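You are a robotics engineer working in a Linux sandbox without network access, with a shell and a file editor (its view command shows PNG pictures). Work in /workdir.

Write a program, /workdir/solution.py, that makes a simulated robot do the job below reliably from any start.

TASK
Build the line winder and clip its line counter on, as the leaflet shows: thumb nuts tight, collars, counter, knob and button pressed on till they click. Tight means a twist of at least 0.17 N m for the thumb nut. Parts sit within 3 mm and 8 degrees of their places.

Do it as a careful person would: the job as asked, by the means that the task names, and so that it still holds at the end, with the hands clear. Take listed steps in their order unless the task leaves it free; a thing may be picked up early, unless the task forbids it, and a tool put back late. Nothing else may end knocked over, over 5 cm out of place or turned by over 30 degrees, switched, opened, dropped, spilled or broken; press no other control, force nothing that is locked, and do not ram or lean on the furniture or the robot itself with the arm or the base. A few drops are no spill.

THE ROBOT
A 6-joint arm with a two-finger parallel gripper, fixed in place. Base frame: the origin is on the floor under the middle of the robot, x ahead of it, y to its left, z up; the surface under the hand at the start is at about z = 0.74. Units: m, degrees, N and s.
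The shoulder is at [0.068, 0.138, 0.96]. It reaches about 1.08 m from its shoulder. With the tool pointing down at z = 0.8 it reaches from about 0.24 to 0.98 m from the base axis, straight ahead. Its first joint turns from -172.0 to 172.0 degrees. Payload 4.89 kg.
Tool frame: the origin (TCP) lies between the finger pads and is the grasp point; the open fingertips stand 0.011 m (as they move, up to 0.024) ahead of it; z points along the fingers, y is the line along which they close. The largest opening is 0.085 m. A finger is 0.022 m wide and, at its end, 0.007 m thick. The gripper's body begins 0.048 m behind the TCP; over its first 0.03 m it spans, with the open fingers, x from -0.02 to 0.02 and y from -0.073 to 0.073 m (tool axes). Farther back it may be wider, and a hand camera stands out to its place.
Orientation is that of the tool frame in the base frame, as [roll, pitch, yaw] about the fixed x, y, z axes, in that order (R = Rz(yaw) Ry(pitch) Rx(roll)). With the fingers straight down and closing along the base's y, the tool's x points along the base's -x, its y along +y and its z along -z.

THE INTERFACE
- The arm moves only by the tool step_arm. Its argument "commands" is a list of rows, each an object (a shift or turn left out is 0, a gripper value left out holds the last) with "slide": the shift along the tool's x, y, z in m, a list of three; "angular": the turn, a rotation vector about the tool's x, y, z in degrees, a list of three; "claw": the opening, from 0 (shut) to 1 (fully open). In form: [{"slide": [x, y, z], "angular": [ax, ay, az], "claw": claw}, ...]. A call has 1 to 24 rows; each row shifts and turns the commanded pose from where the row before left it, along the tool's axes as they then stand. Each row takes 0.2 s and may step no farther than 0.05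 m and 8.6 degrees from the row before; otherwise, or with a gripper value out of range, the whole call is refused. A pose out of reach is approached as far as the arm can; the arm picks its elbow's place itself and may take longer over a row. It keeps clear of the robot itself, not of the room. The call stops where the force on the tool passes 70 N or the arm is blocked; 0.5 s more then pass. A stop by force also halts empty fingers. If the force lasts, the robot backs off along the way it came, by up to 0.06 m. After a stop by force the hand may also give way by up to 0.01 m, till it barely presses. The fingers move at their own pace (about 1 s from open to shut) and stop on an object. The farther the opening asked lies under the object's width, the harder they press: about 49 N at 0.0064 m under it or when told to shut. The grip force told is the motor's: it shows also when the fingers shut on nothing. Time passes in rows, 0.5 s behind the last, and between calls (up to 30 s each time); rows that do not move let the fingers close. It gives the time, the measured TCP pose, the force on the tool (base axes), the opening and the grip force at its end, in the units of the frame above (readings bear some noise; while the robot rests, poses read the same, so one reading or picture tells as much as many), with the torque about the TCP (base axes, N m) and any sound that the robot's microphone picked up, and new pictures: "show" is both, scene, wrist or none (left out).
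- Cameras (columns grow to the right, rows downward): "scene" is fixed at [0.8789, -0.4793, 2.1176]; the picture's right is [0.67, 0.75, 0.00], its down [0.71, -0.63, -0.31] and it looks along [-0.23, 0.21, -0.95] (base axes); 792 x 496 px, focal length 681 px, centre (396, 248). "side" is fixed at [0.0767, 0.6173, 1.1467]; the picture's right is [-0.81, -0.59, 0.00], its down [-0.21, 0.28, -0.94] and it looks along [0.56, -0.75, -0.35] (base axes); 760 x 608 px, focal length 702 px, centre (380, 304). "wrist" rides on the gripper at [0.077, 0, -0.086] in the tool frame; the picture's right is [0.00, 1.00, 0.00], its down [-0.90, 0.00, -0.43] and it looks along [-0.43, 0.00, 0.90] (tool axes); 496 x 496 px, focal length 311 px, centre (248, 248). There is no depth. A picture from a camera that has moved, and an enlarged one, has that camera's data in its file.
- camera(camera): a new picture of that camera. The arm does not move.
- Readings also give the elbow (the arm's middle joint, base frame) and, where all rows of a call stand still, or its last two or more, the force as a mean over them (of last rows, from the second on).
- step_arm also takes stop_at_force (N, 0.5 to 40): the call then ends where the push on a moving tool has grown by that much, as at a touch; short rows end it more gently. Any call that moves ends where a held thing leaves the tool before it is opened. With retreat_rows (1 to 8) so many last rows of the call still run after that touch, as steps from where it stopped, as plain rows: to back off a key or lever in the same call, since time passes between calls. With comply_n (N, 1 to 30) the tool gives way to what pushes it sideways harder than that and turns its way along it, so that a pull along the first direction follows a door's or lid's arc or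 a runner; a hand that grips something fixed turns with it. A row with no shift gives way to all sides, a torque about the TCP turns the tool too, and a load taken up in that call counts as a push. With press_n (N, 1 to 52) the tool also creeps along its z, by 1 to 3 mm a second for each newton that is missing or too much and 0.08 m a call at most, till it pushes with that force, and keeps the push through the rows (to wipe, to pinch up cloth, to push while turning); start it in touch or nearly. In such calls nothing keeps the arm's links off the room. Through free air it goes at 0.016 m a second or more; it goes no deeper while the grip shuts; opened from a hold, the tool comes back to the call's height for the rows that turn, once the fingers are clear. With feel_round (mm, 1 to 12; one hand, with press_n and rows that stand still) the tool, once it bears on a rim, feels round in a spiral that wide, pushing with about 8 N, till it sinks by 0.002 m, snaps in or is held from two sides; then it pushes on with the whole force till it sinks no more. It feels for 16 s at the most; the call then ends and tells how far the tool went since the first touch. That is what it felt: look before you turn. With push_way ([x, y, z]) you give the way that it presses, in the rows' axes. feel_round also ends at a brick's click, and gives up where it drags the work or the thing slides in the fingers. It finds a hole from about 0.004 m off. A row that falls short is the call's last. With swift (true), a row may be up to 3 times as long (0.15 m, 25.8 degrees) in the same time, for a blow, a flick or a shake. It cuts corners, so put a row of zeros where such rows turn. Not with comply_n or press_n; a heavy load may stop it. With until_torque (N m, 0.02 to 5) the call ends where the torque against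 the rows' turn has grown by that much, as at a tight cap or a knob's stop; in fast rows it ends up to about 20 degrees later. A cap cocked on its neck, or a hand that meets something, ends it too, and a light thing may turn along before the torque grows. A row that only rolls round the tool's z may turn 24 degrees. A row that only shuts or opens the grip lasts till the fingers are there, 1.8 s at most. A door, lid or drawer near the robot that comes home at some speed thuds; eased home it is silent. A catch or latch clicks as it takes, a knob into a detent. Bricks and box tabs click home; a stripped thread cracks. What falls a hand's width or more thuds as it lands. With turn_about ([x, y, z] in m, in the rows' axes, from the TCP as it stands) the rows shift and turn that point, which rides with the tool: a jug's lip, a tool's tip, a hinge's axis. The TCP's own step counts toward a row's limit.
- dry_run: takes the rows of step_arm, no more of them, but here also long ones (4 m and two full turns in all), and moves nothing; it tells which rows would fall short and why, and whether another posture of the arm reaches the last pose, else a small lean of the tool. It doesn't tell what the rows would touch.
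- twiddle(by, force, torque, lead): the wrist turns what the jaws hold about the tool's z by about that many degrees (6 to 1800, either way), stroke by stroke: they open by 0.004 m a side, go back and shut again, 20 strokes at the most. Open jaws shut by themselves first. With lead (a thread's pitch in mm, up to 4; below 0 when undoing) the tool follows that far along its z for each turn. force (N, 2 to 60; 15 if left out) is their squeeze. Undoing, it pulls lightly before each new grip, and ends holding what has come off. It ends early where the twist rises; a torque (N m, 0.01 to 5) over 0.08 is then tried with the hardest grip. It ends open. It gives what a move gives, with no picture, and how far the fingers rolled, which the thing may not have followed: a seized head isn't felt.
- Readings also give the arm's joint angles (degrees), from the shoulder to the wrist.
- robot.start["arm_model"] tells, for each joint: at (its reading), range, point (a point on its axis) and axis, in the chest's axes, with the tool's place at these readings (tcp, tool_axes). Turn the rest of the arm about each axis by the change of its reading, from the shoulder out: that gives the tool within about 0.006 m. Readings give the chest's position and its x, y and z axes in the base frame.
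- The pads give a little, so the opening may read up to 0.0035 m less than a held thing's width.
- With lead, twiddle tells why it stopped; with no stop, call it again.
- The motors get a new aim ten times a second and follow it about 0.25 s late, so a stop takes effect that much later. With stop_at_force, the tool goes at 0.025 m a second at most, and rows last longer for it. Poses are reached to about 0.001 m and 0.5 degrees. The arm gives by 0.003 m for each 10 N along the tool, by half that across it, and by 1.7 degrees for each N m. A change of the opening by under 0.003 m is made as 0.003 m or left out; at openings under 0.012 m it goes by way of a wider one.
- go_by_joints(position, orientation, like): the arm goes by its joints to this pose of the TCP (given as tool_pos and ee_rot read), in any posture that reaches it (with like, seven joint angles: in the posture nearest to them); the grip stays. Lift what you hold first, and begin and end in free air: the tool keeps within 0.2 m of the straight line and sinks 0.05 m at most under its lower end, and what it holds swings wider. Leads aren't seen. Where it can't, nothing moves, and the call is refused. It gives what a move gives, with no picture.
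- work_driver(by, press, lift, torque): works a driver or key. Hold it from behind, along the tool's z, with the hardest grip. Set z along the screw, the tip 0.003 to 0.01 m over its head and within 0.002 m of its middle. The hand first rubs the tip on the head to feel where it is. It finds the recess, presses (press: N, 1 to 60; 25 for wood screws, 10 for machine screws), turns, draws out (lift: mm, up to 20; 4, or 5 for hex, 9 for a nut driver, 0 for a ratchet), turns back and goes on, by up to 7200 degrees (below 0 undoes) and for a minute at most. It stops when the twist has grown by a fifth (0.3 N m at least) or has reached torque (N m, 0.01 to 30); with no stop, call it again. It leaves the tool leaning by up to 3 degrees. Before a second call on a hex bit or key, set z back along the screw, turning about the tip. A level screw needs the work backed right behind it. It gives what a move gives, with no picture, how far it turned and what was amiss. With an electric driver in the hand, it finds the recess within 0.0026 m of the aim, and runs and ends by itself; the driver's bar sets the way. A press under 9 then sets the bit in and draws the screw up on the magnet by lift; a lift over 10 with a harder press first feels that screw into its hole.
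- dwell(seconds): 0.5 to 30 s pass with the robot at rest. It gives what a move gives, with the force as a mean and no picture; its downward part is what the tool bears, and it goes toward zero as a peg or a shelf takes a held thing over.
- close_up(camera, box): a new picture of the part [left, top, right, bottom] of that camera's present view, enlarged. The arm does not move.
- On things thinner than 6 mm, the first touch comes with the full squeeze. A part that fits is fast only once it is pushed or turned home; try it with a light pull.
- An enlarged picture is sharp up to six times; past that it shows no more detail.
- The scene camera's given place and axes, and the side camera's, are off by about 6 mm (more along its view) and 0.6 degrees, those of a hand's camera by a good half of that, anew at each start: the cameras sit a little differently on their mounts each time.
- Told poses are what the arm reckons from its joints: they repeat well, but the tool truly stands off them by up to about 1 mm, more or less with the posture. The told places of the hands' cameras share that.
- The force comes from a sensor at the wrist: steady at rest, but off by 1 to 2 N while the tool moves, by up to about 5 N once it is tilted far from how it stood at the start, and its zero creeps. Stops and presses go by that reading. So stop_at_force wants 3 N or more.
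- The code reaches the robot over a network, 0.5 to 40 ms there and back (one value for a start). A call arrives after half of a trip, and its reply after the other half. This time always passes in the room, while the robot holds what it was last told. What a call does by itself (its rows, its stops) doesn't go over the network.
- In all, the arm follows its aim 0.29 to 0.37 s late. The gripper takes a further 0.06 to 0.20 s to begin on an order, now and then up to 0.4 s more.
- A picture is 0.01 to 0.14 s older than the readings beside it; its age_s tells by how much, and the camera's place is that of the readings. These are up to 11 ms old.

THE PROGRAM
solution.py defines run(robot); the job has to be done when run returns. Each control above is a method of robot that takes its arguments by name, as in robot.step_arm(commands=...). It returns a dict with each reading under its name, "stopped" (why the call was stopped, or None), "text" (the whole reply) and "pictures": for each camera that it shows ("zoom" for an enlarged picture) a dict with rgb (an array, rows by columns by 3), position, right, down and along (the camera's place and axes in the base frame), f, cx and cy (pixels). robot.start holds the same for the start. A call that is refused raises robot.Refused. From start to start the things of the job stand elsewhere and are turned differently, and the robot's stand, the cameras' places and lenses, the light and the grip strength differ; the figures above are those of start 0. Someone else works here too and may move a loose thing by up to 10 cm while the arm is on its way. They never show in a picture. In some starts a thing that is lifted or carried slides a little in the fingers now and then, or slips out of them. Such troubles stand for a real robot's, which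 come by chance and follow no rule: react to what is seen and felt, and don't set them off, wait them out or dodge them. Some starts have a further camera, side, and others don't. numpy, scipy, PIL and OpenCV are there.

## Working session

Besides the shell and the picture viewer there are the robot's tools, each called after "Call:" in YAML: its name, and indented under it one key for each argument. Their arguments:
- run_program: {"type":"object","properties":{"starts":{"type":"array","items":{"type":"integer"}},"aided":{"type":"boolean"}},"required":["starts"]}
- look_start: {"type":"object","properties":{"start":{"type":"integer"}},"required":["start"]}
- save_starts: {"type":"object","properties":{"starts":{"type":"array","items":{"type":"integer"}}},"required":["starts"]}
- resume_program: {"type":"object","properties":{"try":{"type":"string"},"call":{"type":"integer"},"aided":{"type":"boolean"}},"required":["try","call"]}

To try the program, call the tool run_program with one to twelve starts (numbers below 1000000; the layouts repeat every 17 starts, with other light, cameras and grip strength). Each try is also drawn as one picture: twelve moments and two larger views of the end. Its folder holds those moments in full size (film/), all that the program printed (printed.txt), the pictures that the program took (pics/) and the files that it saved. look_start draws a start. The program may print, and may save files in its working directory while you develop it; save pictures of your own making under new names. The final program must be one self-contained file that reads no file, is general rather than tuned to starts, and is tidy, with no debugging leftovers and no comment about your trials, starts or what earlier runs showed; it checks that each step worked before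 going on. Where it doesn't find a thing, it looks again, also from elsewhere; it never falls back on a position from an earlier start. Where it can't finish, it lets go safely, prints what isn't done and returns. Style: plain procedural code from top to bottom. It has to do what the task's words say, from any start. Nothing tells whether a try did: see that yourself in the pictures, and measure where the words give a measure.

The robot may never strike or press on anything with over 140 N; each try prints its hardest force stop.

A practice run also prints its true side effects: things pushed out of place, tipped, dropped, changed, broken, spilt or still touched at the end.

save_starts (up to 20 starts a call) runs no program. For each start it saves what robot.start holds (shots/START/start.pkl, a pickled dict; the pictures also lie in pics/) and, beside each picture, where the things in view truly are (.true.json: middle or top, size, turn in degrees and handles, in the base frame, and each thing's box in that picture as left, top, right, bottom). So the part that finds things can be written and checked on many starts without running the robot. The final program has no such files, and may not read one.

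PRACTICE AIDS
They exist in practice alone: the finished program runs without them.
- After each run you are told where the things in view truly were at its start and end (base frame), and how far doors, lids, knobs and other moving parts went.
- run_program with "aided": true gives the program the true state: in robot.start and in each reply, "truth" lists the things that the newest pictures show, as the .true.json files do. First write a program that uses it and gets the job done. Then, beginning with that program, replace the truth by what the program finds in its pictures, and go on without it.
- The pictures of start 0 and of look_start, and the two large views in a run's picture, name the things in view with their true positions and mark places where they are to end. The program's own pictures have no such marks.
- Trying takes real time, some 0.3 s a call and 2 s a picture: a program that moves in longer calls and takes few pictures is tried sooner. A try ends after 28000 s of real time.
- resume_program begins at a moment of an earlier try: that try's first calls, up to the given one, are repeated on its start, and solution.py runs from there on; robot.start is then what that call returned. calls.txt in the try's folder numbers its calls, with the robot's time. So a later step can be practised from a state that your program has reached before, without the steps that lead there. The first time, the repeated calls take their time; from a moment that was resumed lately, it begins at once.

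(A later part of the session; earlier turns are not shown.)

```bash
cd /workdir && ls && wc -l src/*.py && cp -r src src_023 && cat src/a_geometry.py src/b_parts.py
```

```text
dev
m0.png
m1.png
m2.png
pics
runs
shots
solution.py
src
src_018
src_020
src_021
src_022pre
start0
  208 src/a_geometry.py
   63 src/b_parts.py
  276 src/c_arm.py
  193 src/d_vision.py
  118 src/e_base.py
  387 src/f_survey.py
  195 src/g_grip.py
  446 src/h_mount.py
 1886 total
"""Build the line winder as its leaflet shows.

Lengths are in mm and angles in degrees; poses are 4x4 matrices in the robot's base frame. Every part is a
small model of boxes and rods. The models are fitted to the edges in the hand camera's pictures, and they
serve to check each grip and each way of the hand for clearance.
"""
import contextlib
import functools
import itertools

import cv2
import numpy as np
from scipy.spatial import ConvexHull
from scipy.spatial.transform import Rotation

X, Y, Z = np.eye(3)
SOLID, MARK, BULK = "solid", "mark", "bulk"  # body with edges, edges alone (holes, labels), body alone


class Stuck(Exception):
    """A step cannot be finished."""


class Lost(Exception):
    """The held part has left the fingers."""


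# ---------------------------------------------------------------- geometry

def shift(x=0.0, y=0.0, z=0.0):
    pose = np.eye(4)
    pose[:3, 3] = x, y, z
    return pose


def turn(axis, angle=1.0):
    pose = np.eye(4)
    pose[:3, :3] = cv2.Rodrigues(np.radians(angle) * np.asarray(axis, float))[0]
    return pose


def frame(origin, x_axis, z_axis):
    pose = shift(*origin)
    pose[:3, :3] = np.array([x_axis, np.cross(z_axis, x_axis), z_axis]).T
    return pose


def inv(pose):
    return np.linalg.inv(pose)


def carry(pose, points):
    return np.asarray(points, float) @ pose[:3, :3].T + pose[:3, 3]


def moved(pose, step):
    return shift(*step) @ pose


def norm(vector):
    return float(np.linalg.norm(vector))


def unit(vector):
    return np.asarray(vector, float) / max(norm(vector), 1e-9)


def rotation_of(pose):
    return Rotation.from_matrix(pose[:3, :3]).as_rotvec(degrees=True)


def angle_between(a, b):
    return float(np.degrees(np.arccos(np.clip(unit(a) @ unit(b), -1, 1))))


def apart(a, b):
    """Distance and angle between two poses."""
    return norm(a[:3, 3] - b[:3, 3]), norm(rotation_of(inv(a) @ b))


def nudged(pose, twist, pivot):
    """The pose shifted by twist[:3] and turned by twist[3:] about a pivot, all in the pivot frame's axes."""
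    return pivot @ shift(*twist[:3]) @ turn(twist[3:]) @ inv(pivot) @ pose


def box(centre, size, role=SOLID):
    return None, np.array(centre, float), np.array(size, float) / 2, role


def rod(centre, diameter, length, axis=2, role=SOLID):
    half = np.full(3, diameter / 2)
    half[axis] = length / 2
    return axis, np.array(centre, float), half, role


def placed(shape, offset):
    return [(axis, centre + offset, half, role) for axis, centre, half, role in shape]


def bounds(shape):
    return (np.min([centre - half for _, centre, half, _ in shape], axis=0),
            np.max([centre + half for _, centre, half, _ in shape], axis=0))


def middle_of(shape, pose):
    return carry(pose, np.mean(bounds(shape), axis=0))


def balance_of(shape):
    """About where a shape's weight acts."""
    return np.average([centre for _, centre, _, _ in shape], axis=0, weights=[half.prod() * (role != MARK) for _, _, half, role in shape])


def size_of(shape):
    return norm(np.ptp(bounds(shape), axis=0))


def spread(half, spacing):
    count = max(1, int(2 * half / spacing))
    return ((np.arange(count) + 0.5) / count * 2 - 1) * half


def outline(shape, eye, spacing):
    """Points along the edges and the contours of a shape as seen from eye, and their directions."""
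    points, directions, axes = [], [], np.eye(3)
    for axis, centre, half, role in shape:
        if role == BULK:
            continue
        lines = []
        if axis is None:
            for a in range(3):
                i, j = (a + 1) % 3, (a + 2) % 3
                lines += [(a, s * half[i] * axes[i] + t * half[j] * axes[j]) for s in (-1, 1) for t in (-1, 1)]
        else:
            i, j = (axis + 1) % 3, (axis + 2) % 3
            around = spread(np.pi, min(spacing / half[i], 0.5))[:, None]
            for end in (-1, 1):
                points.append(centre + half[i] * (np.cos(around) * axes[i] + np.sin(around) * axes[j])
                              + end * half[axis] * axes[axis])
                directions.append(np.cos(around) * axes[j] - np.sin(around) * axes[i])
            sight = eye - centre
            facing = np.arctan2(sight[j], sight[i])
            grazing = np.arccos(min(1.0, half[i] / max(np.hypot(sight[i], sight[j]), 1e-6)))
            lines += [(axis, half[i] * (np.cos(a) * axes[i] + np.sin(a) * axes[j]))
                      for a in (facing - grazing, facing + grazing)]
        for a, offset in lines:
            if 2 * half[a] > spacing:
                along = spread(half[a], spacing)[:, None]
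                points.append(centre + offset + along * axes[a])
                directions.append(np.ones_like(along) * axes[a])
    return np.vstack(points), np.vstack(directions)


def skin(shape, spacing):
    """Points all over the surface of a shape."""
    points = []
    for axis, centre, half, role in shape:
        if role == MARK:
            continue
        ticks = [np.linspace(-1, 1, int(np.ceil(2 * h / spacing)) + 1) for h in half]
        cube = np.stack(np.meshgrid(*ticks), -1).reshape(-1, 3)
        cube = cube[np.abs(cube).max(1) > 0.999]
        if axis is not None:
            ring = [(axis + 1) % 3, (axis + 2) % 3]
            cube[:, ring] *= (np.abs(cube[:, ring]).max(1) / (np.linalg.norm(cube[:, ring], axis=1) + 1e-9))[:, None]
        points.append(centre + cube * half)
    return np.vstack(points)


def distance_to(shape, points):
    """Signed distance of each point from a shape."""
    nearest = np.full(len(points), np.inf)
    for axis, centre, half, role in shape:
        if role == MARK:
            continue
        offset = np.abs(points - centre)
        if axis is None:
            out = offset - half
        else:
            i, j = (axis + 1) % 3, (axis + 2) % 3
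            out = np.stack([np.hypot(offset[:, i], offset[:, j]) - half[i], offset[:, axis] - half[axis]], 1)
        nearest = np.minimum(nearest, np.linalg.norm(np.maximum(out, 0), axis=1) + np.minimum(out.max(1), 0))
    return nearest


def hidden(bodies, points, eye, swell=-0.3):
    """Which of the points one of the (pose, shape) bodies hides from eye."""
    covered = np.zeros(len(points), bool)
    for pose, shape in bodies:
        back = inv(pose)
        start = carry(back, points)
        way = carry(back, eye) - start
        way[np.abs(way) < 1e-9] = 1e-9
        for axis, centre, half, role in shape:
            if role == MARK:
                continue
            origin, half = start - centre, half + swell
            first, second = (-half - origin) / way, (half - origin) / way
            enter, leave = np.minimum(first, second).max(1), np.maximum(first, second).min(1)
            if axis is not None:
                ring = [(axis + 1) % 3, (axis + 2) % 3]
                a, b = (way[:, ring] ** 2).sum(1), (origin[:, ring] * way[:, ring]).sum(1)
                root = np.sqrt(np.maximum(b * b - a * ((origin[:, ring] ** 2).sum(1) - half[ring[0]] ** 2), 0))
                enter, leave = np.maximum(enter, (-b - root) / a), np.minimum(leave, (root - b) / a)
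            covered |= (leave > np.maximum(enter, 0)) & (enter < 1)
    return covered


# ---------------------------------------------------------------- the parts
# The base's frame lies on the bench under the middle of its plate: x to the back, y to the motor's side.
# Upright parts have their origin under their foot, round ones in the middle, with their bore along y.

def ring(diameter, length):
    return [rod((0, 0, 0), diameter, length, 1), rod((0, 0, 0), 8.7, length, 1, MARK)]


def spool(diameter, core, flange):
    return ([rod((0, side * (53.8 - flange) / 2, 0), diameter, flange, 1) for side in (-1, 1)]
            + [rod((0, 0, 0), core, 53.8 - 2 * flange, 1), rod((0, 0, 0), 8.7, 53.8, 1, MARK)])


def pin(x, y, diameter, foot, top, role=SOLID):
    return rod((x, y, (foot + top) / 2), diameter, top - foot, 2, role)


def cradle(x, y, length, width):
    return box((x, y, 7), (length, width, 4), BULK)


SHAPES = {
    "base": [box((0, 0, 5), (193.6, 297.6, 10)), box((37.9, 105.1, 40.8), (97.5, 79.4, 61.6)),
             box((-5.7, 105.1, 71.6), (10.3, 76.2, 0.1), MARK), rod((-53.2, 105.1, 47.6), 7.9, 84.6, 0),
             pin(-36.4, 22.2, 6.1, 10, 29.1), pin(75.6, 22.2, 6.1, 10, 29.1),
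             pin(-72.4, -27, 6.1, 10, 34.9), pin(-72.4, -133, 6.1, 10, 34.9),
             pin(13.4, 124.1, 6.1, 71.6, 80.2), pin(13.4, 84.1, 6.1, 71.6, 77.3),
             pin(59.4, 92.1, 5, 71.6, 79.4), pin(59.4, 118.1, 5, 71.6, 79.4),
             box((-78.4, 48.2, 18.7), (22.6, 16.7, 17.4)), box((-78.4, 48.2, 18.7), (14.6, 8.6, 17.4), MARK)],
    "axle upright": [box((0, 0, 3.9), (143.6, 35.6, 7.8)), box((0, 0, 32.9), (31.7, 11.4, 50.2)),
                     rod((0, 0, 57.9), 31.7, 11.4, 1), rod((0, -62.1, 57.9), 7.8, 112.8, 1),
                     pin(-56, 0, 6.8, 0, 7.8, MARK), pin(56, 0, 6.8, 0, 7.8, MARK)],
    "thumb nut": [pin(0, 0, 23.3, 5, 14.5), pin(0, 0, 13, 0, 5), pin(0, 0, 6.5, 0, 14.5, MARK)],
    "brake hub": ring(43.7, 11.5),
    "felt washer": ring(35.4, 7.9),
    "braid spool": spool(89.2, 74, 4.9),
    "brass spacer": ring(19.7, 17.5),
    "axle collar": ring(26.8, 13.8),
    "drive disc": ring(45.5, 9.8),
    "take-up spool": spool(55.2, 21.9, 3.9),
    "shaft collar": ring(22.8, 13.9),
    "counter rail": [box((0, 0, 6.8), (21.7, 131.7, 13.6)), pin(0, -53, 6.8, 0, 13.6, MARK),
                     pin(0, 53, 6.8, 0, 13.6, MARK), pin(0, -14, 5, 13.6, 22.4), pin(0, 14, 5, 13.6, 22.4)],
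    "counter shoe": [box((0, 0, 5.85), (25.7, 41.7, 11.7)), box((0, 0, 16.5), (9.6, 15.6, 9.6)),
                     pin(0, -14, 5.9, 0, 11.7, MARK), pin(0, 14, 5.9, 0, 11.7, MARK),
                     rod((-17.6, 0, 5.8), 4.6, 9.4, 0), rod((-25, 0, 5.8), 10.5, 5.5, 0)],
    "line counter": [box((0, 0, 5.5), (22.4, 28.4, 11)), box((0, 0, 16.1), (22.2, 28.3, 10.2)),
                     rod((5, 0, 33), 35.6, 36, 0), rod((-14, 0, 33), 33.4, 1.6, 0), rod((-22.1, 0, 33), 33.4, 1.6, 0),
                     rod((-18, 0, 33), 23, 8, 0, BULK), rod((0.2, 0, 33), 5, 48.4, 0, BULK),
                     box((-5.9, 0, 52.9), (8, 8, 6)), box((10.2, 0, 50.2), (23.6, 9, 3)), box((0, 0, 5), (10.8, 16.6, 10), MARK)],
    "tool block": [box((0, 0, 6.85), (23.7, 37.7, 13.7)), pin(0, 0, 11.8, 13.6, 13.7, MARK),
                   pin(0, -13, 5.8, 0, 13.7, MARK), pin(0, 13, 5.8, 0, 13.7, MARK)],
    "line guide": [box((0, 0, 23.9), (13.8, 7.9, 47.8)), rod((0, 0, 55.5), 18.5, 2.4, 1)],
    "speed knob": [pin(0, 0, 21.2, 0, 13.4), pin(0, 0, 19.5, 13.4, 16.4), pin(0, 0, 6.6, 0, 1, MARK)],
    "jog button": [pin(0, 0, 16.3, 0, 9), pin(0, 0, 16, 9, 12.1), pin(0, 0, 6.6, 0, 1, MARK)],
    "axle rack": [box((0, 0, 2.9), (137.6, 185, 5.8)), cradle(3, 47.3, 46, 62), cradle(27, -26.6, 32, 19),
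                  cradle(27, -74.6, 30, 16), cradle(-41, -23.6, 24, 25), cradle(-41, -73.6, 28, 22)],
    "shaft rack": [box((0, 0, 2.9), (95.6, 169.6, 5.8)), box((71, -5, 2.9), (46.5, 40, 5.8)), box((81, -5, 13), (23, 17, 14)),
                   cradle(-24, -51.9, 18, 33), cradle(5.8, 41, 62, 36), cradle(27.7, -52.2, 22, 26)],
    "leaflet": [box((0, 0, 152.5), (1, 420, 305))],
}
```

```bash
cd /workdir && cat src/c_arm.py
```

```text
# ---------------------------------------------------------------- the arm and the hand

OPEN = 85.0
CAMERA = frame((77, 0, -86), Y, (-0.4306, 0, 0.9025))  # the hand camera in the tool's frame
state = {}   # the robot, its last reply, the commanded pose, what the hand holds, the calibration
things = {}  # name -> pose of all that has been found


def kind_of(name):
    return name.rstrip(" 0123456789")


def shape_of(name):
    return SHAPES[kind_of(name)]


def bodies(but=()):
    return [(pose, shape_of(name)) for name, pose in things.items() if name not in but]


def tip_length(opening):
    """How far the fingertips stand ahead of the TCP: the fingers swing forward as they close."""
    return float(np.sqrt(57.5 ** 2 - (opening / 2 - 5.7) ** 2) - 33)


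def hand_bodies(opening):
    """The fingers with their links, the gripper's body and the camera, in the tool's frame."""
    tip, half = tip_length(opening), opening / 2
    swing = np.radians(46) * (1 - opening / OPEN)
    knuckle = (30.6 + 31.5 * np.cos(swing) + 3.8 * np.sin(swing), -83.5 + 31.5 * np.sin(swing) - 3.8 * np.cos(swing))
    links = [((13.2, -77.5), (half + 7.5, tip - 44.5), 39), ((half + 7.5, tip - 44.5), (half + 25.5, tip - 51), 28),
             ((half + 25.5, tip - 51), knuckle, 28)]
    fingers, rest = [], []
    for side in (-1, 1):
        fingers.append((np.eye(4), [box((0, side * (half + 3.6), tip - 19), (22, 7.2, 38)),
                                    box((0, side * (half + 10), tip - 21), (16, 6, 34))]))
        for (y0, z0), (y1, z1), width in links:
            a, b = np.array([0, side * y0, z0]), np.array([0, side * y1, z1])
            rest.append((frame((a + b) / 2, X, unit(b - a)), [box((0, 0, 0), (width, 12, norm(b - a) + 10))]))
    rest.append((np.eye(4), [box((0, 0, -76), (40, 84, 42)), rod((0, 0, -155), 78, 120),
                             box((-48, 0, -103), (22, 28, 40)), box((55, 0, -101), (40, 22, 16))]))
    rest.append((CAMERA, [box((0, 0, -16), (30, 30, 30))]))
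    return fingers + rest


def hand_points(opening):
    key = round(opening)
    if key not in state["hands"]:
        state["hands"][key] = np.vstack([carry(pose, skin(shape, 4.5 if n < 2 else 11))
                                         for n, (pose, shape) in enumerate(hand_bodies(key))])
    return state["hands"][key]


def measure_arm(start):
    """The arm's dimensions, from the points and axes of its joints."""
    model = start["arm_model"]
    point, across = np.array(model["point"]) * 1000, np.array(model["axis"][1])
    flat = point - np.outer((point - point[0]) @ across, across)
    state["arm"] = dict(root=np.array(start["chest position"]) * 1000 + point[0],
                        side=(point[6] - point[0]) @ across, upper=norm(flat[3] - flat[1]),
                        fore=norm(flat[4] - flat[3]), wrist=norm(flat[6, :2] - flat[4, :2]),
                        hand=(flat[4, 2] - model["tcp"][2] * 1000))


def posture(pose):
    """How the arm, elbow up, stands for a tool pose: the elbow's bend, the wrist's roll, points along its links."""
    arm, z = state["arm"], pose[:3, 2]
    wrist = pose[:3, 3] - arm["hand"] * z - arm["root"]
    heading = np.arctan2(wrist[1], wrist[0]) - np.arcsin(min(1.0, arm["side"] / max(norm(wrist[:2]), 1.0)))
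    out = np.array([np.cos(heading), np.sin(heading), 0])
    across = np.array([-out[1], out[0], 0])
    link = unit(np.cross(z, across))
    joint = wrist - arm["wrist"] * link - arm["side"] * across
    span = norm(joint)
    bend = np.arccos(np.clip((span ** 2 - arm["upper"] ** 2 - arm["fore"] ** 2) / (2 * arm["upper"] * arm["fore"]), -1, 1))
    rise = np.arctan2(joint[2], joint @ out) + np.arctan2(arm["fore"] * np.sin(bend), arm["upper"] + arm["fore"] * np.cos(bend))
    elbow = arm["upper"] * (np.cos(rise) * out + np.sin(rise) * Z)
    chain = [wrist + 50 * z, wrist, wrist - 50 * link, wrist - arm["wrist"] * link, joint + 60 * across, joint]
    chain += [joint + (elbow - joint) * part for part in (0.2, 0.4, 0.6)]
    roll = np.degrees(np.arctan2(np.cross(-link, pose[:3, 0]) @ z, -link @ pose[:3, 0]))
    return np.degrees(bend), roll, np.array(chain) + arm["root"]


def reachable(pose, spare=0.0):
    bend, roll, _ = posture(pose)
    return 10 + spare <= bend <= 157 - spare / 4 and abs(roll) <= 166 - spare and pose[2, 2] < -0.4


def rolled(position, pointing, roll):
    """The tool pose at a position, pointing a given way, with the wrist at a given roll."""
    pose = frame(position, unit(np.cross(Y, pointing)), unit(pointing))
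    return pose @ turn(Z, roll - posture(pose)[1])


def outward(position):
    return unit((np.asarray(position) - state["arm"]["root"]) * (1, 1, 0))


def clearance(points, but=(), far=40.0):
    """The least distance of the points from the bench and from the things on it."""
    least = min(far, points[:, 2].min() - state["bench"])
    for pose, shape in bodies(but):
        local = carry(inv(pose), points)
        low, high = bounds(shape)
        near = local[((local > low - far) & (local < high + far)).all(1)]
        if len(near):
            least = min(least, distance_to(shape, near).min())
    return least


def room(pose, opening, but=(), load=None):
    """The clearance of the hand, the arm's links and a load (points in the tool's frame) at a tool pose."""
    points = hand_points(opening) if load is None else np.vstack([hand_points(opening), load])
    return min(clearance(carry(pose, points), but), clearance(posture(pose)[2], but, 105) - 65)


def drive(rows, **options):
    """Run rows on the arm, and listen for a click. Tells why the call was stopped, if it was."""
    reply = state["reply"] = state["robot"].step_arm(commands=rows, **options)
    state["clicked"] = state["clicked"] or any(sound in reply["text"] for sound in ("snap", "click"))
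    if state["held"] and ("left the tool" in str(reply["stopped"]) or opening() < state["width"] - 4):
        state["aim"] = tool()
        raise Lost
    return reply["stopped"]


def tool():
    reply = state["reply"]
    pose = shift(*np.array(reply["tool_pos"]) * 1000)
    pose[:3, :3] = Rotation.from_euler("xyz", reply["ee_rot"], degrees=True).as_matrix()
    return pose


def opening():
    return state["reply"]["grip_width"] * 1000


def force():
    return np.array(state["reply"]["force"])


def follow(poses, stride=45.0, **options):
    """Lead the commanded pose through the given ones. Tells whether the arm got through without a stop."""
    rows, start = [], state["aim"]
    for pose in poses:
        step = inv(state["aim"]) @ pose
        swing = rotation_of(step)
        count = int(max(1, np.ceil(norm(step[:3, 3]) / stride), np.ceil(norm(swing) / 8.3)))
        rows += [{"slide": (turn(swing, -n / count)[:3, :3] @ step[:3, 3] / count / 1000).tolist(),
                  "angular": (swing / count).tolist()} for n in range(count)]
        state["aim"] = pose
    for first in range(0, len(rows), 24):
        if drive(rows[first:first + 24], **options):
            line = unit(poses[-1][:3, 3] - start[:3, 3])
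            straight = len(poses) == 1 and apart(start, poses[0])[1] < 0.01
            state["aim"] = moved(start, line * ((tool() - start)[:3, 3] @ line)) if straight else tool()
            return False
    return True


def settle(goal):
    """Go to a pose in free air. The arm lands within half of its smallest step; any more is corrected."""
    for _ in range(3):
        if max(apart(state["aim"], goal)) > 0.01 and not follow([goal], stride=20):
            raise Stuck("the arm was stopped: " + str(state["reply"]["stopped"]))
        off = inv(tool()) @ goal
        if np.abs(off[:3, 3]).max() < 0.65 and np.abs(rotation_of(off)).max() < 0.35:
            return
        state["aim"] = tool() @ shift(*np.clip(off[:3, 3], -0.3, 0.3)) @ turn(np.clip(rotation_of(off), -0.15, 0.15))


def set_fingers(width):
    drive([{"claw": float(np.clip(width / OPEN, 0, 1))}])


def blend(start, end):
    """Poses on an arc about the arm's first joint, with the wrist rolling within its range."""
    root = state["arm"]["root"]
    ends = []
    for pose in (start, end):
        x, y, z = pose[:3, 3] - root
        heading = np.degrees(np.arctan2(y, x))
        ends.append(np.r_[heading, np.hypot(x, y), z, posture(pose)[1], turn(Z, -heading)[:3, :3] @ pose[:3, 2]])
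    change = np.abs(ends[1] - ends[0])
    count = int(max(1, np.ceil(max(apart(start, end)[0] / 35, (change[0] + change[3]) / 7.5, norm(change[4:]) * 9))))
    poses = []
    for part in np.arange(1, count) / count:
        heading, radius, z, roll, *pointing = ends[0] + part * (ends[1] - ends[0])
        swing = turn(Z, heading)
        poses.append(rolled(root + carry(swing, (radius, 0, z)), carry(swing, pointing), roll))
    return poses + [end]


def raised(pose, height, inward):
    """The pose lifted to a height over the bench and drawn in, or pushed out, until the arm reaches it."""
    position = np.r_[pose[:2, 3], max(pose[2, 3], state["bench"] + height)]
    roll = np.clip(posture(pose)[1], -165, 165)
    if norm((position - state["arm"]["root"])[:2]) > 450:
        position = position - inward * outward(position)
    for _ in range(40):
        lifted = rolled(position, pose[:3, 2], roll)
        bend = posture(lifted)[0]
        if 20 <= bend <= 152:
            break
        position = position + outward(position) * (10 if bend > 90 else -10)
    return lifted


def joined(stops):
    return [pose for a, b in zip(stops, stops[1:]) if max(apart(a, b)) > 0.01 for pose in blend(a, b)] or stops[-1:]


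def low_way(stops, room_at):
    """Stops on a way that rises only as far as what lies under it demands."""
    def at(pose, height):
        return moved(pose, (height - pose[2, 3]) * Z)

    poses, lowest = [stops[0], *joined(stops)], min(stops[0][2, 3], stops[-1][2, 3])
    needs = [poses[0][2, 3], *[lowest] * (len(poses) - 2), poses[-1][2, 3]]
    for n in range(1, len(poses) - 1):
        while (lack := 20 - room_at(at(poses[n], needs[n]))) > 0 and needs[n] < lowest + 220:
            needs[n] += max(8, lack)
    return [poses[0], *(at(pose, max(needs[max(n - 1, 0):n + 2])) for n, pose in enumerate(poses)), poses[-1]]


def low_ways(start, end, room_at):
    """Ways to carry a part: straight or round what stands between, the lowest first."""
    poses, across = blend(start, end), unit(np.cross(end[:3, 3] - start[:3, 3], Z))
    ways = [low_way([start, end], room_at)]
    for aside in (70, -70, 130, -130) if len(poses) > 4 else ():
        bends = [moved(poses[n], aside * across) for n in (len(poses) // 6, -1 - len(poses) // 5)]
        if all(beyond_stops(bend[:3, 3]) < 40 for bend in bends):
            ways.append(low_way([start, *bends, end], room_at))
    return sorted(ways, key=lambda stops: sum(stop[2, 3] - min(start[2, 3], end[2, 3]) + 20 for stop in stops))


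def high_ways(start, end):
    """Ever higher ways over what stands between, then ways that step aside before they rise or after they sink."""
    for height, inward in ((90, 0), (130, 0), (170, 0), (230, 0), (230, 90), (320, 0), (320, 150)):
        yield [start, raised(start, height, inward), raised(end, height, inward), end]
    for heading in range(0, 360, 45):
        step = carry(turn(Z, heading), (70, 0, 15))
        for first, last in ((moved(start, step), end), (start, moved(end, step))):
            yield [start, first, raised(first, 230, 0), raised(last, 230, 0), last, end]


def route(start, end):
    """Poses on the first way between two tool poses that keeps clear; else on the roomiest."""
    but, load = (), None
    if state["held"]:
        but, load = (state["held"],), carry(state["grip"], skin(shape_of(state["held"]), 9))

    def room_at(pose):
        return room(pose, opening(), but, load)

    wanted = min(15 if state["held"] else 25, room_at(start) - 3, room_at(end) - 3)
    short = [[start, end]] if apart(start, end)[0] < 120 else []
    best = min(3, wanted), None
    for stops in itertools.chain(short, low_ways(start, end, room_at) if state["held"] else [], high_ways(start, end)):
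        poses = joined(stops)
        if all(reachable(pose, -3) for pose in poses) and (least := min(map(room_at, poses))) >= best[0]:
            best = least, poses
            if least >= wanted:
                break
    if best[1] is None:
        raise Stuck("no clear way for the hand")
    return best[1]


def travel(end):
    if not follow(route(state["aim"], end), stride=19 if state["held"] else 45):
        raise Stuck("the arm was stopped on its way: " + str(state["reply"]["stopped"]))
    if apart(tool(), end)[0] > 1.5 or apart(tool(), end)[1] > 0.8:
        settle(end)
```

```bash
cd /workdir && cat src/h_mount.py
```

```text
# ---------------------------------------------------------------- mounting

# part, what it goes on, its seat there, the way it goes on, how far from the first touch to the seat
STEPS = [
    ("axle upright", "base", shift(19.6, 22.2, 10), -Z, 19),
    ("thumb nut 1", "base", shift(-36.4, 22.2, 17.9), -Z, 11),
    ("thumb nut 2", "base", shift(75.6, 22.2, 17.9), -Z, 11),
    ("brake hub", "axle upright", shift(0, -12, 57.9), Y, 112.3),
    ("felt washer", "axle upright", shift(0, -22, 57.9), Y, 100.5),
    ("braid spool", "axle upright", shift(0, -53, 57.9), Y, 92.4),
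    ("brass spacer", "axle upright", shift(0, -89, 57.9), Y, 38.3),
    ("axle collar", "axle upright", shift(0, -106, 57.9), Y, 19.4),
    ("drive disc", "base", shift(-17.5, 105.1, 47.6) @ turn(Z, -90), X, 82.9),
    ("take-up spool", "base", shift(-49.6, 105.1, 47.6) @ turn(Z, -90), X, 72.8),
    ("shaft collar", "base", shift(-84.5, 105.1, 47.6) @ turn(Z, -90), X, 18),
    ("counter rail", "base", shift(-72.4, -80, 10), -Z, 25),
    ("thumb nut 3", "base", shift(-72.4, -27, 23.8), -Z, 11),
    ("thumb nut 4", "base", shift(-72.4, -133, 23.8), -Z, 11),
    ("counter shoe", "counter rail", shift(0, 0, 13.7), -Z, 8.7),
    ("line counter", "counter shoe", shift(0, 0, 11.8), -Z, 9.6),
    ("tool block", "base", shift(59.4, 105.1, 71.7), -Z, 7.8),
    ("line guide", "base", shift(-78.4, 48.2, 10), -Z, 17.4),
    ("speed knob", "base", shift(13.4, 124.1, 71.7), -Z, 8.5),
    ("jog button", "base", shift(13.4, 84.1, 71.7), -Z, 5.7),
]
CLICKING = ("axle collar", "shaft collar", "line counter", "speed knob", "jog button")
SOFT = "felt washer"  # goes oval in a firm grip, and springs back slowly from the first touch
FLAT = (3, 3, 0.15, 0.1, 0.1, 4)


def locate(name, radius, turns=(0,)):
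    """Look at where a part should lie and note where it does. Tells whether it is there."""
    shape, pose = shape_of(name), things[name]
    view = photo(corners(shape, pose, radius + 2))
    others, middle = bodies((name,)), middle_of(shape, pose)
    guesses = [nudged(pose, (0, 0, 0, 0, 0, angle), shift(*middle)) for angle in turns]
    found = [refine(shape, guess, [view], FLAT, others) for guess in search(shape, guesses, view, radius, others)]
    pose, fit = max(found, key=lambda one: one[1], default=(pose, 0))
    report("locate", name, view, shape, pose, fit, others, things[name])
    if fit > 0.45:
        things[name] = pose
    return fit > 0.45


def take(name, grip, width, pick):
    """Pick a part up. Tells whether it is in the hand."""
    set_fingers(gap_for(width))
    expected = things[name]
    stands = [pick @ shift(0, 0, -45)]
    if in_sight(name, expected, stands[0]) < 0.6:
        stands += viewpoints(middle_of(shape_of(name), expected), 160 + size_of(shape_of(name)), shares=(1, 1.3))
    travel(max(stands, key=lambda stand: min(0.7, in_sight(name, expected, stand))))
    if not locate(name, 6, (-6, -3, 0, 3, 6) if kind_of(name) not in ROUND else (0,)):
        forget(name)
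        return False
    pick = things[name] @ inv(expected) @ pick
    if apart(state["aim"], stands[0])[0] > 1:
        travel(pick @ shift(0, 0, -45))
    settle(pick @ shift(0, 0, -25))
    if follow([pick], stride=5, stop_at_force=7):
        set_fingers(width - 3 if name == SOFT else 0)
        if name == SOFT:
            drive([{}] * 6)
        say("gripped", name, opening(), width, force(), state["reply"]["grasp_force"])
        if -4 < opening() - width < 3 and state["reply"]["grasp_force"] > 2:
            state.update(held=name, width=opening(), grip=inv(tool()) @ pick @ grip)
            state["grip"][1, 3] = grip[1, 3]
            follow([moved(pick, 28 * Z)], stride=12)
            return True
        set_fingers(gap_for(width))
    state["balked"].append(pick)
    follow([pick @ shift(0, 0, -45)])
    forget(name, things[name])
    return False


def look_in_hand():
    """See how the part sits between the fingers: as gripped, or slid down the pads and swung. Tells if it was made out."""
    name, hand = state["held"], tool()
    squash = hand @ np.diag([1, opening() / 35.4 if name == SOFT else 1, 1, 1]) @ inv(hand)
    shape, pose = shape_of(name), squash @ hand @ state["grip"]
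    down = unit(hand[2, 1] * hand[:3, 1] - Z)
    view = photo(np.vstack([corners(shape, moved(pose, slid * down), 5) for slid in (0, 8)]))
    pads = carry(hand, (0, 0, tip_length(opening()) - 8))
    pivot = frame(pads, np.cross(hand[:3, 1], down), down)
    found, fit = refine(shape, pose, [view], (0.8, 0.3, 0.2, 0.2, 0.8, 0.3), (), pivot)
    report("in hand", name, view, shape, found, fit, [], pose, pivot)
    best = fit + np.interp(norm(carry(found @ inv(pose), pads) - pads), (1.5, 2.5), (0.1, -0.3)), found
    guesses = [moved(nudged(pose, (0, 0, 0, 0, angle, 0), pivot), 7 * down) for angle in range(-36, 37, 3)]
    for guess in search(shape, guesses, view, 8, plane=(down, 0 * down)):
        swing = apart(guess, pose)[1]
        other, fit = refine(shape, guess, [view], (0.15 + swing / 15, 0.3, 2, 0.5, 3, 0.3), (), pivot)
        best = max(best, (fit - swing / 300, other), key=lambda one: one[0])
    if best[1] is not found:
        report("slid", name, view, shape, best[1], best[0], [], pose, pivot)
    if best[0] > 0.55:
        state["grip"] = inv(squash @ hand) @ best[1]
    return best[0] > 0.55


def mouth(name, seat, way, run_in):
    """A box round the place where the part first meets what it goes on."""
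    low, high = bounds(shape_of(name))
    if name in RINGS:
        return [box((0, 0, 0), (24, 44, 12))], moved(seat, way * (high[1] - run_in + 14))
    return [box((0, 0, run_in / 2), (min(high[0] - low[0], 20) if name != "axle upright" else 130, high[1] - low[1], run_in))], seat


def vantage(name, host, region, way, entry):
    """The tool pose near the entry from which the camera sees the most of a region of the host, past the held part."""
    others, load = bodies((name, host)), carry(state["grip"], skin(shape_of(name), 6))
    best = -1, moved(entry, 20 * Z)
    for aside, up, back in itertools.product((0, -15, -30, -45, 30), (12, 25, 45), (0, 12) if name in RINGS else (0,)):
        pose = moved(entry, aside * unit(entry[:3, 0] * (1, 1, 0)) + up * Z - back * way)
        if reachable(pose) and min(room(pose, opening(), (name,), load), room(moved(pose, -8 * Z), opening(), (name,), load)) > 3:
            view = dict(state["wrist"], pose=pose @ CAMERA,
                        hand=[(pose @ part, body) for part, body in hand_bodies(opening())[:-1]])
            points = visible_edges(shape_of(host), things[host], view, others + [(pose @ state["grip"], shape_of(name))], 1.5)[0]
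            shown = (distance_to(region[0], carry(inv(region[1]), points)) < 2).sum()
            best = max(best, (shown * (1 - (abs(aside) + up + back) / 300), pose), key=lambda one: one[0])
    return best[1]


def sight_host(name, host, region):
    """How far the host is off its noted pose, as seen from this posture of the arm."""
    view = photo(corners(*region, 10))
    others = bodies((name, host)) + [(tool() @ state["grip"], shape_of(name))]
    pivot = frame(region[1][:3, 3], things[host][:3, 0], things[host][:3, 2])
    found, fit = refine(shape_of(host), things[host], [view], (0.8, 0.8, 0.3, 0.05, 0.05, 0.25), others, pivot)
    report("host", name, view, shape_of(host), found, fit, others, things[host], pivot)
    return found @ inv(things[host])


def upright_as(pose, seat, name):
    """The seat turned, as far as the part's symmetry allows, to lie nearest to a pose."""
    if name in RINGS or kind_of(name) in ROUND:
        axis = seat[:3, 1 if name in RINGS else 2]
        own = pose[:3, 1 if name in RINGS else 2]
        axis = axis * np.sign(axis @ own)
        return shift(*seat[:3, 3]) @ turn(unit(np.cross(own, axis)), angle_between(own, axis)) @ shift(*-pose[:3, 3]) @ pose
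    return min((seat @ same for same in alike(name)), key=lambda one: apart(one, pose)[1])


def gone(goal, way):
    """How far the tool still is from the goal along the way."""
    return (goal[:3, 3] - tool()[:3, 3]) @ way


def slide_home(goal, way, beyond, push=8):
    """Go on along the way until the goal or a stop that lasts, easing any side load. Tells how far is left."""
    for _ in range(6):
        before, resting = gone(goal, way), force()
        end = moved(state["aim"], way * ((goal - state["aim"])[:3, 3] @ way + beyond))
        if follow([end], stride=5, stop_at_force=push) or gone(goal, way) < 1 or before - gone(goal, way) < 1:
            break
        side = force() - resting
        say("   slide stop", gone(goal, way), side)
        follow([moved(state["aim"], np.clip(0.15 * (side - way * (side @ way)), -1, 1) - way)])
    say("   slid", gone(goal, way), force())
    return gone(goal, way)


def put_on(name, host, seat, way, run_in, place):
    """Set the held part on as far as it goes easily. Gives the seat as seen from here, or None if it won't go on."""
    region = mouth(name, seat, way, run_in)
    for tries in (((0, 0), (1, 0), (-1, 0), (0, 1), (0, -1)), ((0, 0), (1, 1), (-1, -1), (1, -1), (-1, 1), (2, 0), (-2, 0))):
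        travel(vantage(name, host, region, way, moved(place, -way * (run_in + 4))))
        if not look_in_hand():
            return None
        seen = sight_host(name, host, region) @ seat
        place = upright_as(tool() @ state["grip"], seen, name) @ inv(state["grip"])
        clear = [short for short in shorts(name) if room(moved(place, -way * short), gap_for(state["width"]), (name,)) > 0]
        if not clear or not reachable(place, -3):
            return None
        short = clear[0] and min(clear[0] + 3, run_in - 6)
        across, entry = unit(place[:3, 1] - way * (place[:3, 1] @ way)), moved(place, -way * (run_in + 5))
        follow([moved(entry, Z * max(0, tool()[2, 3] - entry[2, 3]))], stride=25)
        if not follow([entry], stride=5, stop_at_force=6):
            say("early touch", gone(entry, -Z))
            follow([moved(state["aim"], 12 * Z)])
            continue
        for a, b in tries:
            aimed = moved(place, a * np.cross(across, way) + b * across)
            entry = moved(aimed, -way * (run_in + 5))
            settle(entry)
            follow([moved(aimed, -way * (run_in - 4))], stride=4, stop_at_force=8)
            say("try", a, b, "in", run_in - gone(place, way), brief(tool(), place), force())
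            if gone(place, way) < run_in - 2.3:
                slide_home(moved(aimed, -way * short), way, 0 if short else 1)
                return seen
            follow([entry])
    return None


def draw_back():
    """Draw the hand straight back until the fingers can open and shut freely."""
    poses = [state["aim"] @ shift(0, 0, -back) for back in range(40, 150, 10)]
    poses = [pose for pose in poses if reachable(pose, -3)] or poses
    follow([next((pose for pose in poses if min(room(pose, 0), room(pose, 50), room(pose, OPEN)) > 7), poses[-1])], stride=20)


def let_go():
    """Open the fingers a little and draw them back."""
    name = state["held"]
    things[name], state["held"] = tool() @ state["grip"], None
    set_fingers(gap_for(state["width"]))
    draw_back()


def press(name, way):
    """Push along a way: gently, or ever harder until it clicks if the part is one that does."""
    for push in (18, 35, 52) if name in CLICKING else (12,):
        if state["clicked"]:
            return
        drive([{}] * 8, press_n=push, push_way=(way @ state["aim"][:3, :3]).tolist())
        say("   press", push, force(), tool()[:3, 3], state["reply"]["stopped"], state["clicked"])


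def push_ring(name, seat, way):
    """Push a ring home with the fingers astride its axle. Tells how far short it stays."""
    reach = bounds(shape_of(name))[1][1] + 11
    behind = (seat - things[name])[:3, 3] @ way + 4
    astride = inv(frame((0, -reach, tip_length(12) - 4), Y, -Z))
    level = frame(seat[:3, 3], np.cross(way, Z), Z)
    poses = [level @ turn(Y, lean) @ inv(astride) @ turn(Z, half) for lean in (0, 15, -15) for half in (0, 180)]
    poses = [pose for pose in poses if reachable(pose, 2) and room(moved(pose, -way * behind), 12, (name,)) > 0.5]
    if not poses:
        raise Stuck(f"no room to push the {name} home")
    goal = min(poses, key=lambda pose: apart(pose, tool())[1])
    start = moved(goal, -way * behind)
    set_fingers(12)
    travel(start @ shift(0, 0, -30))
    if not follow([start], stride=5, stop_at_force=6):
        draw_back()
        return behind + 4
    slide_home(goal, way, 3, 6)
    if name in CLICKING or gone(goal, way) > 1.5:
        press(name, way)
    left = gone(goal, way)
    state["aim"] = moved(goal, -way * left)
    follow([moved(state["aim"], -way * 4)])
    draw_back()
    return left


def press_down(name, seat):
    """Press a part down with the shut fingertips. Tells how far short it stays."""
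    points = skin(shape_of(name), 2)
    top = (8.5, 0, 51.7) if name == "line counter" else (0, 0, points[np.hypot(points[:, 0], points[:, 1]) < 6, 2].max())
    angles = (90, -90) if name == "line counter" else range(0, 360, 30)
    poses = [seat @ shift(*top) @ turn(Z, angle) @ turn(X, 180) @ shift(0, 0, -tip_length(0)) for angle in angles]
    goal = min((pose for pose in poses if reachable(pose, 2) and room(pose, 0, (name,)) > 1), key=lambda pose: apart(pose, tool())[1])
    set_fingers(0)
    travel(moved(goal, 14 * Z))
    follow([moved(goal, -1.5 * Z)], stride=5, stop_at_force=6)
    say("   touch", gone(goal, -Z))
    press(name, -Z)
    left = gone(goal, -Z)
    state["aim"] = moved(goal, left * Z)
    follow([moved(goal, 40 * Z)])
    return left


def roll_rows(angle, pace):
    count = int(np.ceil(abs(angle) / pace))
    return [{"angular": [0, 0, angle / count]} for _ in range(count)]


def tighten(name, seat):
    """Run a nut down its stud stroke by stroke and tighten it. Tells whether the twist was reached."""
    gap, rolls = 29, np.arange(-162, 163, 3)

    def hand(height, roll):
        return rolled(seat[:3, 3] + (height + 9 + tip_length(24)) * Z, -Z, roll)

    def free_rolls(height):
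        clear = [room(hand(height, roll), gap, (name,)) > 1.3 for roll in rolls]
        runs = [list(run) for is_clear, run in itertools.groupby(range(len(rolls)), clear.__getitem__) if is_clear]
        return [(rolls[run[0]], rolls[run[-1]]) for run in runs]

    last = max(free_rolls(-3), key=lambda run: min(run[1] - run[0], 240) - abs(run[0] + run[1]) / 100, default=None)
    if last is None:
        raise Stuck(f"no room to turn the {name}")
    height, middle = max(0, things[name][2, 3] - seat[2, 3]), (last[0] + last[1]) / 2
    set_fingers(gap)
    travel(hand(height + 25, middle))
    if not follow([hand(height, middle)], stride=5, stop_at_force=7):
        return False
    shut, slack, snug, twist = [{"claw": 0}], [{"claw": gap / OPEN}], 0, 0.25
    for _ in range(60):
        depth = -3 if snug else max(height - 0.7, 0)
        low, high = last if snug else next((run for run in free_rolls(depth) if run[0] <= middle <= run[1]), last)
        low, high = max(low, middle - 120), min(high, middle + 120)
        sweep = min(high - low, 60) if snug else high - low
        if abs(back := low - posture(state["aim"])[1]) > 1:
            drive(roll_rows(back, 24))
            state["aim"] = state["aim"] @ turn(Z, back)
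        settle(hand(depth, low))
        if snug:
            rows = shut + roll_rows(sweep, 3)
        else:
            stroke = shut + roll_rows(sweep, 24) + slack + roll_rows(-sweep, 24)
            rows = stroke * (count := 24 // len(stroke))
            height -= count * sweep / 360
        stopped = drive(rows, until_torque=twist if snug else 0.1)
        say("   turn", snug, round(height, 1), low, high, stopped, state["reply"]["ft_torque"], force(), opening())
        if stopped or snug:
            state["aim"] = tool()
            set_fingers(gap)
        if snug and stopped and "torque" in stopped:
            break
        snug += bool(snug or stopped or height < -2)
        twist = 0.25 if snug < 4 else 0.2
        if snug > 14:
            break
    draw_back()
    return 0 < snug <= 14


def set_down():
    """Set the held part down on a free place of the bench."""
    name = state["held"]
    for place, rest in itertools.product(free_places()[:4], rests(name)):
        if (pose := rest_pose(name, rest, state["grip"], state["width"], place)) is not None:
            travel(moved(pose, 35 * Z))
            follow([moved(pose, -4 * Z)], stride=5, stop_at_force=5)
            if gone(pose, -Z) < 20:
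                follow([moved(state["aim"], Z)])
                let_go()
                forget(name, things[name])
                return
            follow([moved(pose, 35 * Z)])
    raise Stuck(f"no place to set the {name} down")


def seated(name, seat):
    """Look at a part at its seat, from where the hand is. Tells whether it is there."""
    set_fingers(OPEN)
    shape, pose, others = shape_of(name), upright_as(things[name], seat, name), bodies((name,))
    view = photo(corners(shape, pose, 5))
    found, fit = refine(shape, pose, [view], (1.5, 1.5, 1, 0.5, 0.5, 1), others)
    report("seated", name, view, shape, found, fit, others, pose)
    return fit > 0.4 and apart(found, pose)[0] < 2.8 and apart(found, pose)[1] < 6


def hangs_on(name, seat, way, run_in):
    """Look whether a part is on its way to its seat, near where it was last, and note how far it has got."""
    left = float(np.clip((seat - things[name])[:3, 3] @ way, 0, run_in))
    shape, pose, others = shape_of(name), moved(upright_as(things[name], seat, name), -way * left), bodies((name,))
    if apart(pose, things[name])[0] > 25:
        return False
    set_fingers(OPEN)
    view = photo(corners(shape, pose, 16))
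    pivot = frame(pose[:3, 3], unit(np.cross(way, X + Y + Z)), way)
    for guess in search(shape, [pose], view, min(run_in, 20), others, plane=(way, 0 * way)):
        found, fit = refine(shape, guess, [view], (0.5, 0.5, 2, 2, 2, 0.5), others, pivot)
        report("hangs", name, view, shape, found, fit, others, pose)
        further = (found - pose)[:3, 3] @ way
        if fit > 0.55 and -3 < left - further < run_in - 1 and apart(found, moved(pose, way * further))[0] < 2.5:
            things[name] = moved(pose, way * further)
            return True
    return False


def fasten(name, seat, way):
    """Bring a part that has been set on to its end: push it home, click it in or tighten it. Tells whether it is."""
    left = (seat - things[name])[:3, 3] @ way
    if kind_of(name) == "thumb nut":
        return tighten(name, seat)
    for _ in range(2):
        if left >= 1.5 or name in CLICKING and not state["clicked"]:
            left = push_ring(name, seat, way) if name in RINGS else press_down(name, seat)
            things[name] = moved(upright_as(things[name], seat, name), -way * left)
            say("pushed", name, left, state["clicked"])
    return left < 2.2 and (state["clicked"] or name not in CLICKING)


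def bring(name, host, seat, way, run_in):
    """Try once to set a part on; one that can't go straight to its seat goes to a free place first.

    Gives the seat, as seen from there, if the part is on."""
    if name not in things:
        find(name)
    lay, plan = things[name], plan_grip(name, seat, way, run_in)
    try:
        if plan is None:
            if take(name, *plan_aside(name)):
                set_down()
        elif take(name, *plan[:3]):
            state["clicked"] = False
            if (seen := put_on(name, host, seat, way, run_in, plan[3])) is not None:
                let_go()
                return seen
            set_down()
    except Lost:
        say("LOST", name, state["reply"]["text"][:200].replace("\n", " "))
        let_go()
        if hangs_on(name, seat, way, run_in):
            return seat
        forget(name, lay)
    return None


def mount(name, host, seat, way, run_in):
    """Do one step of the leaflet."""
    seat, way = things[host] @ seat, things[host][:3, :3] @ way
    state["balked"], state["sighted"], seen = [], [], None
    for _ in range(14):
        if seen is None:
            seen = bring(name, host, seat, way, run_in)
        elif fasten(name, seen, way) and seated(name, seen):
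            things[name] = seen
            state["mounted"].append(name)
            return
        elif not hangs_on(name, seen, way, run_in):
            forget(name)
            seen = None
    raise Stuck(f"the {name} would not go on")


def stand_clear():
    """Set down what the hand may still hold, and take the hand up and away from the work."""
    with contextlib.suppress(Stuck, Lost):
        if state["held"]:
            set_down()
    if state["held"]:
        let_go()
    with contextlib.suppress(Stuck):
        travel(raised(state["aim"], 250, 90))


def run(robot):
    begin(robot)
    try:
        find_leaflet([find_base()])
        feel_bench()
        calibrate()
        survey()
        for step in STEPS:
            mount(*step)
        print("The line winder is built.")
    except (Stuck, robot.Refused) as trouble:
        print(f"Stopped: {trouble}. Not done:", ", ".join(step[0] for step in STEPS if step[0] not in state["mounted"]))
    stand_clear()
```

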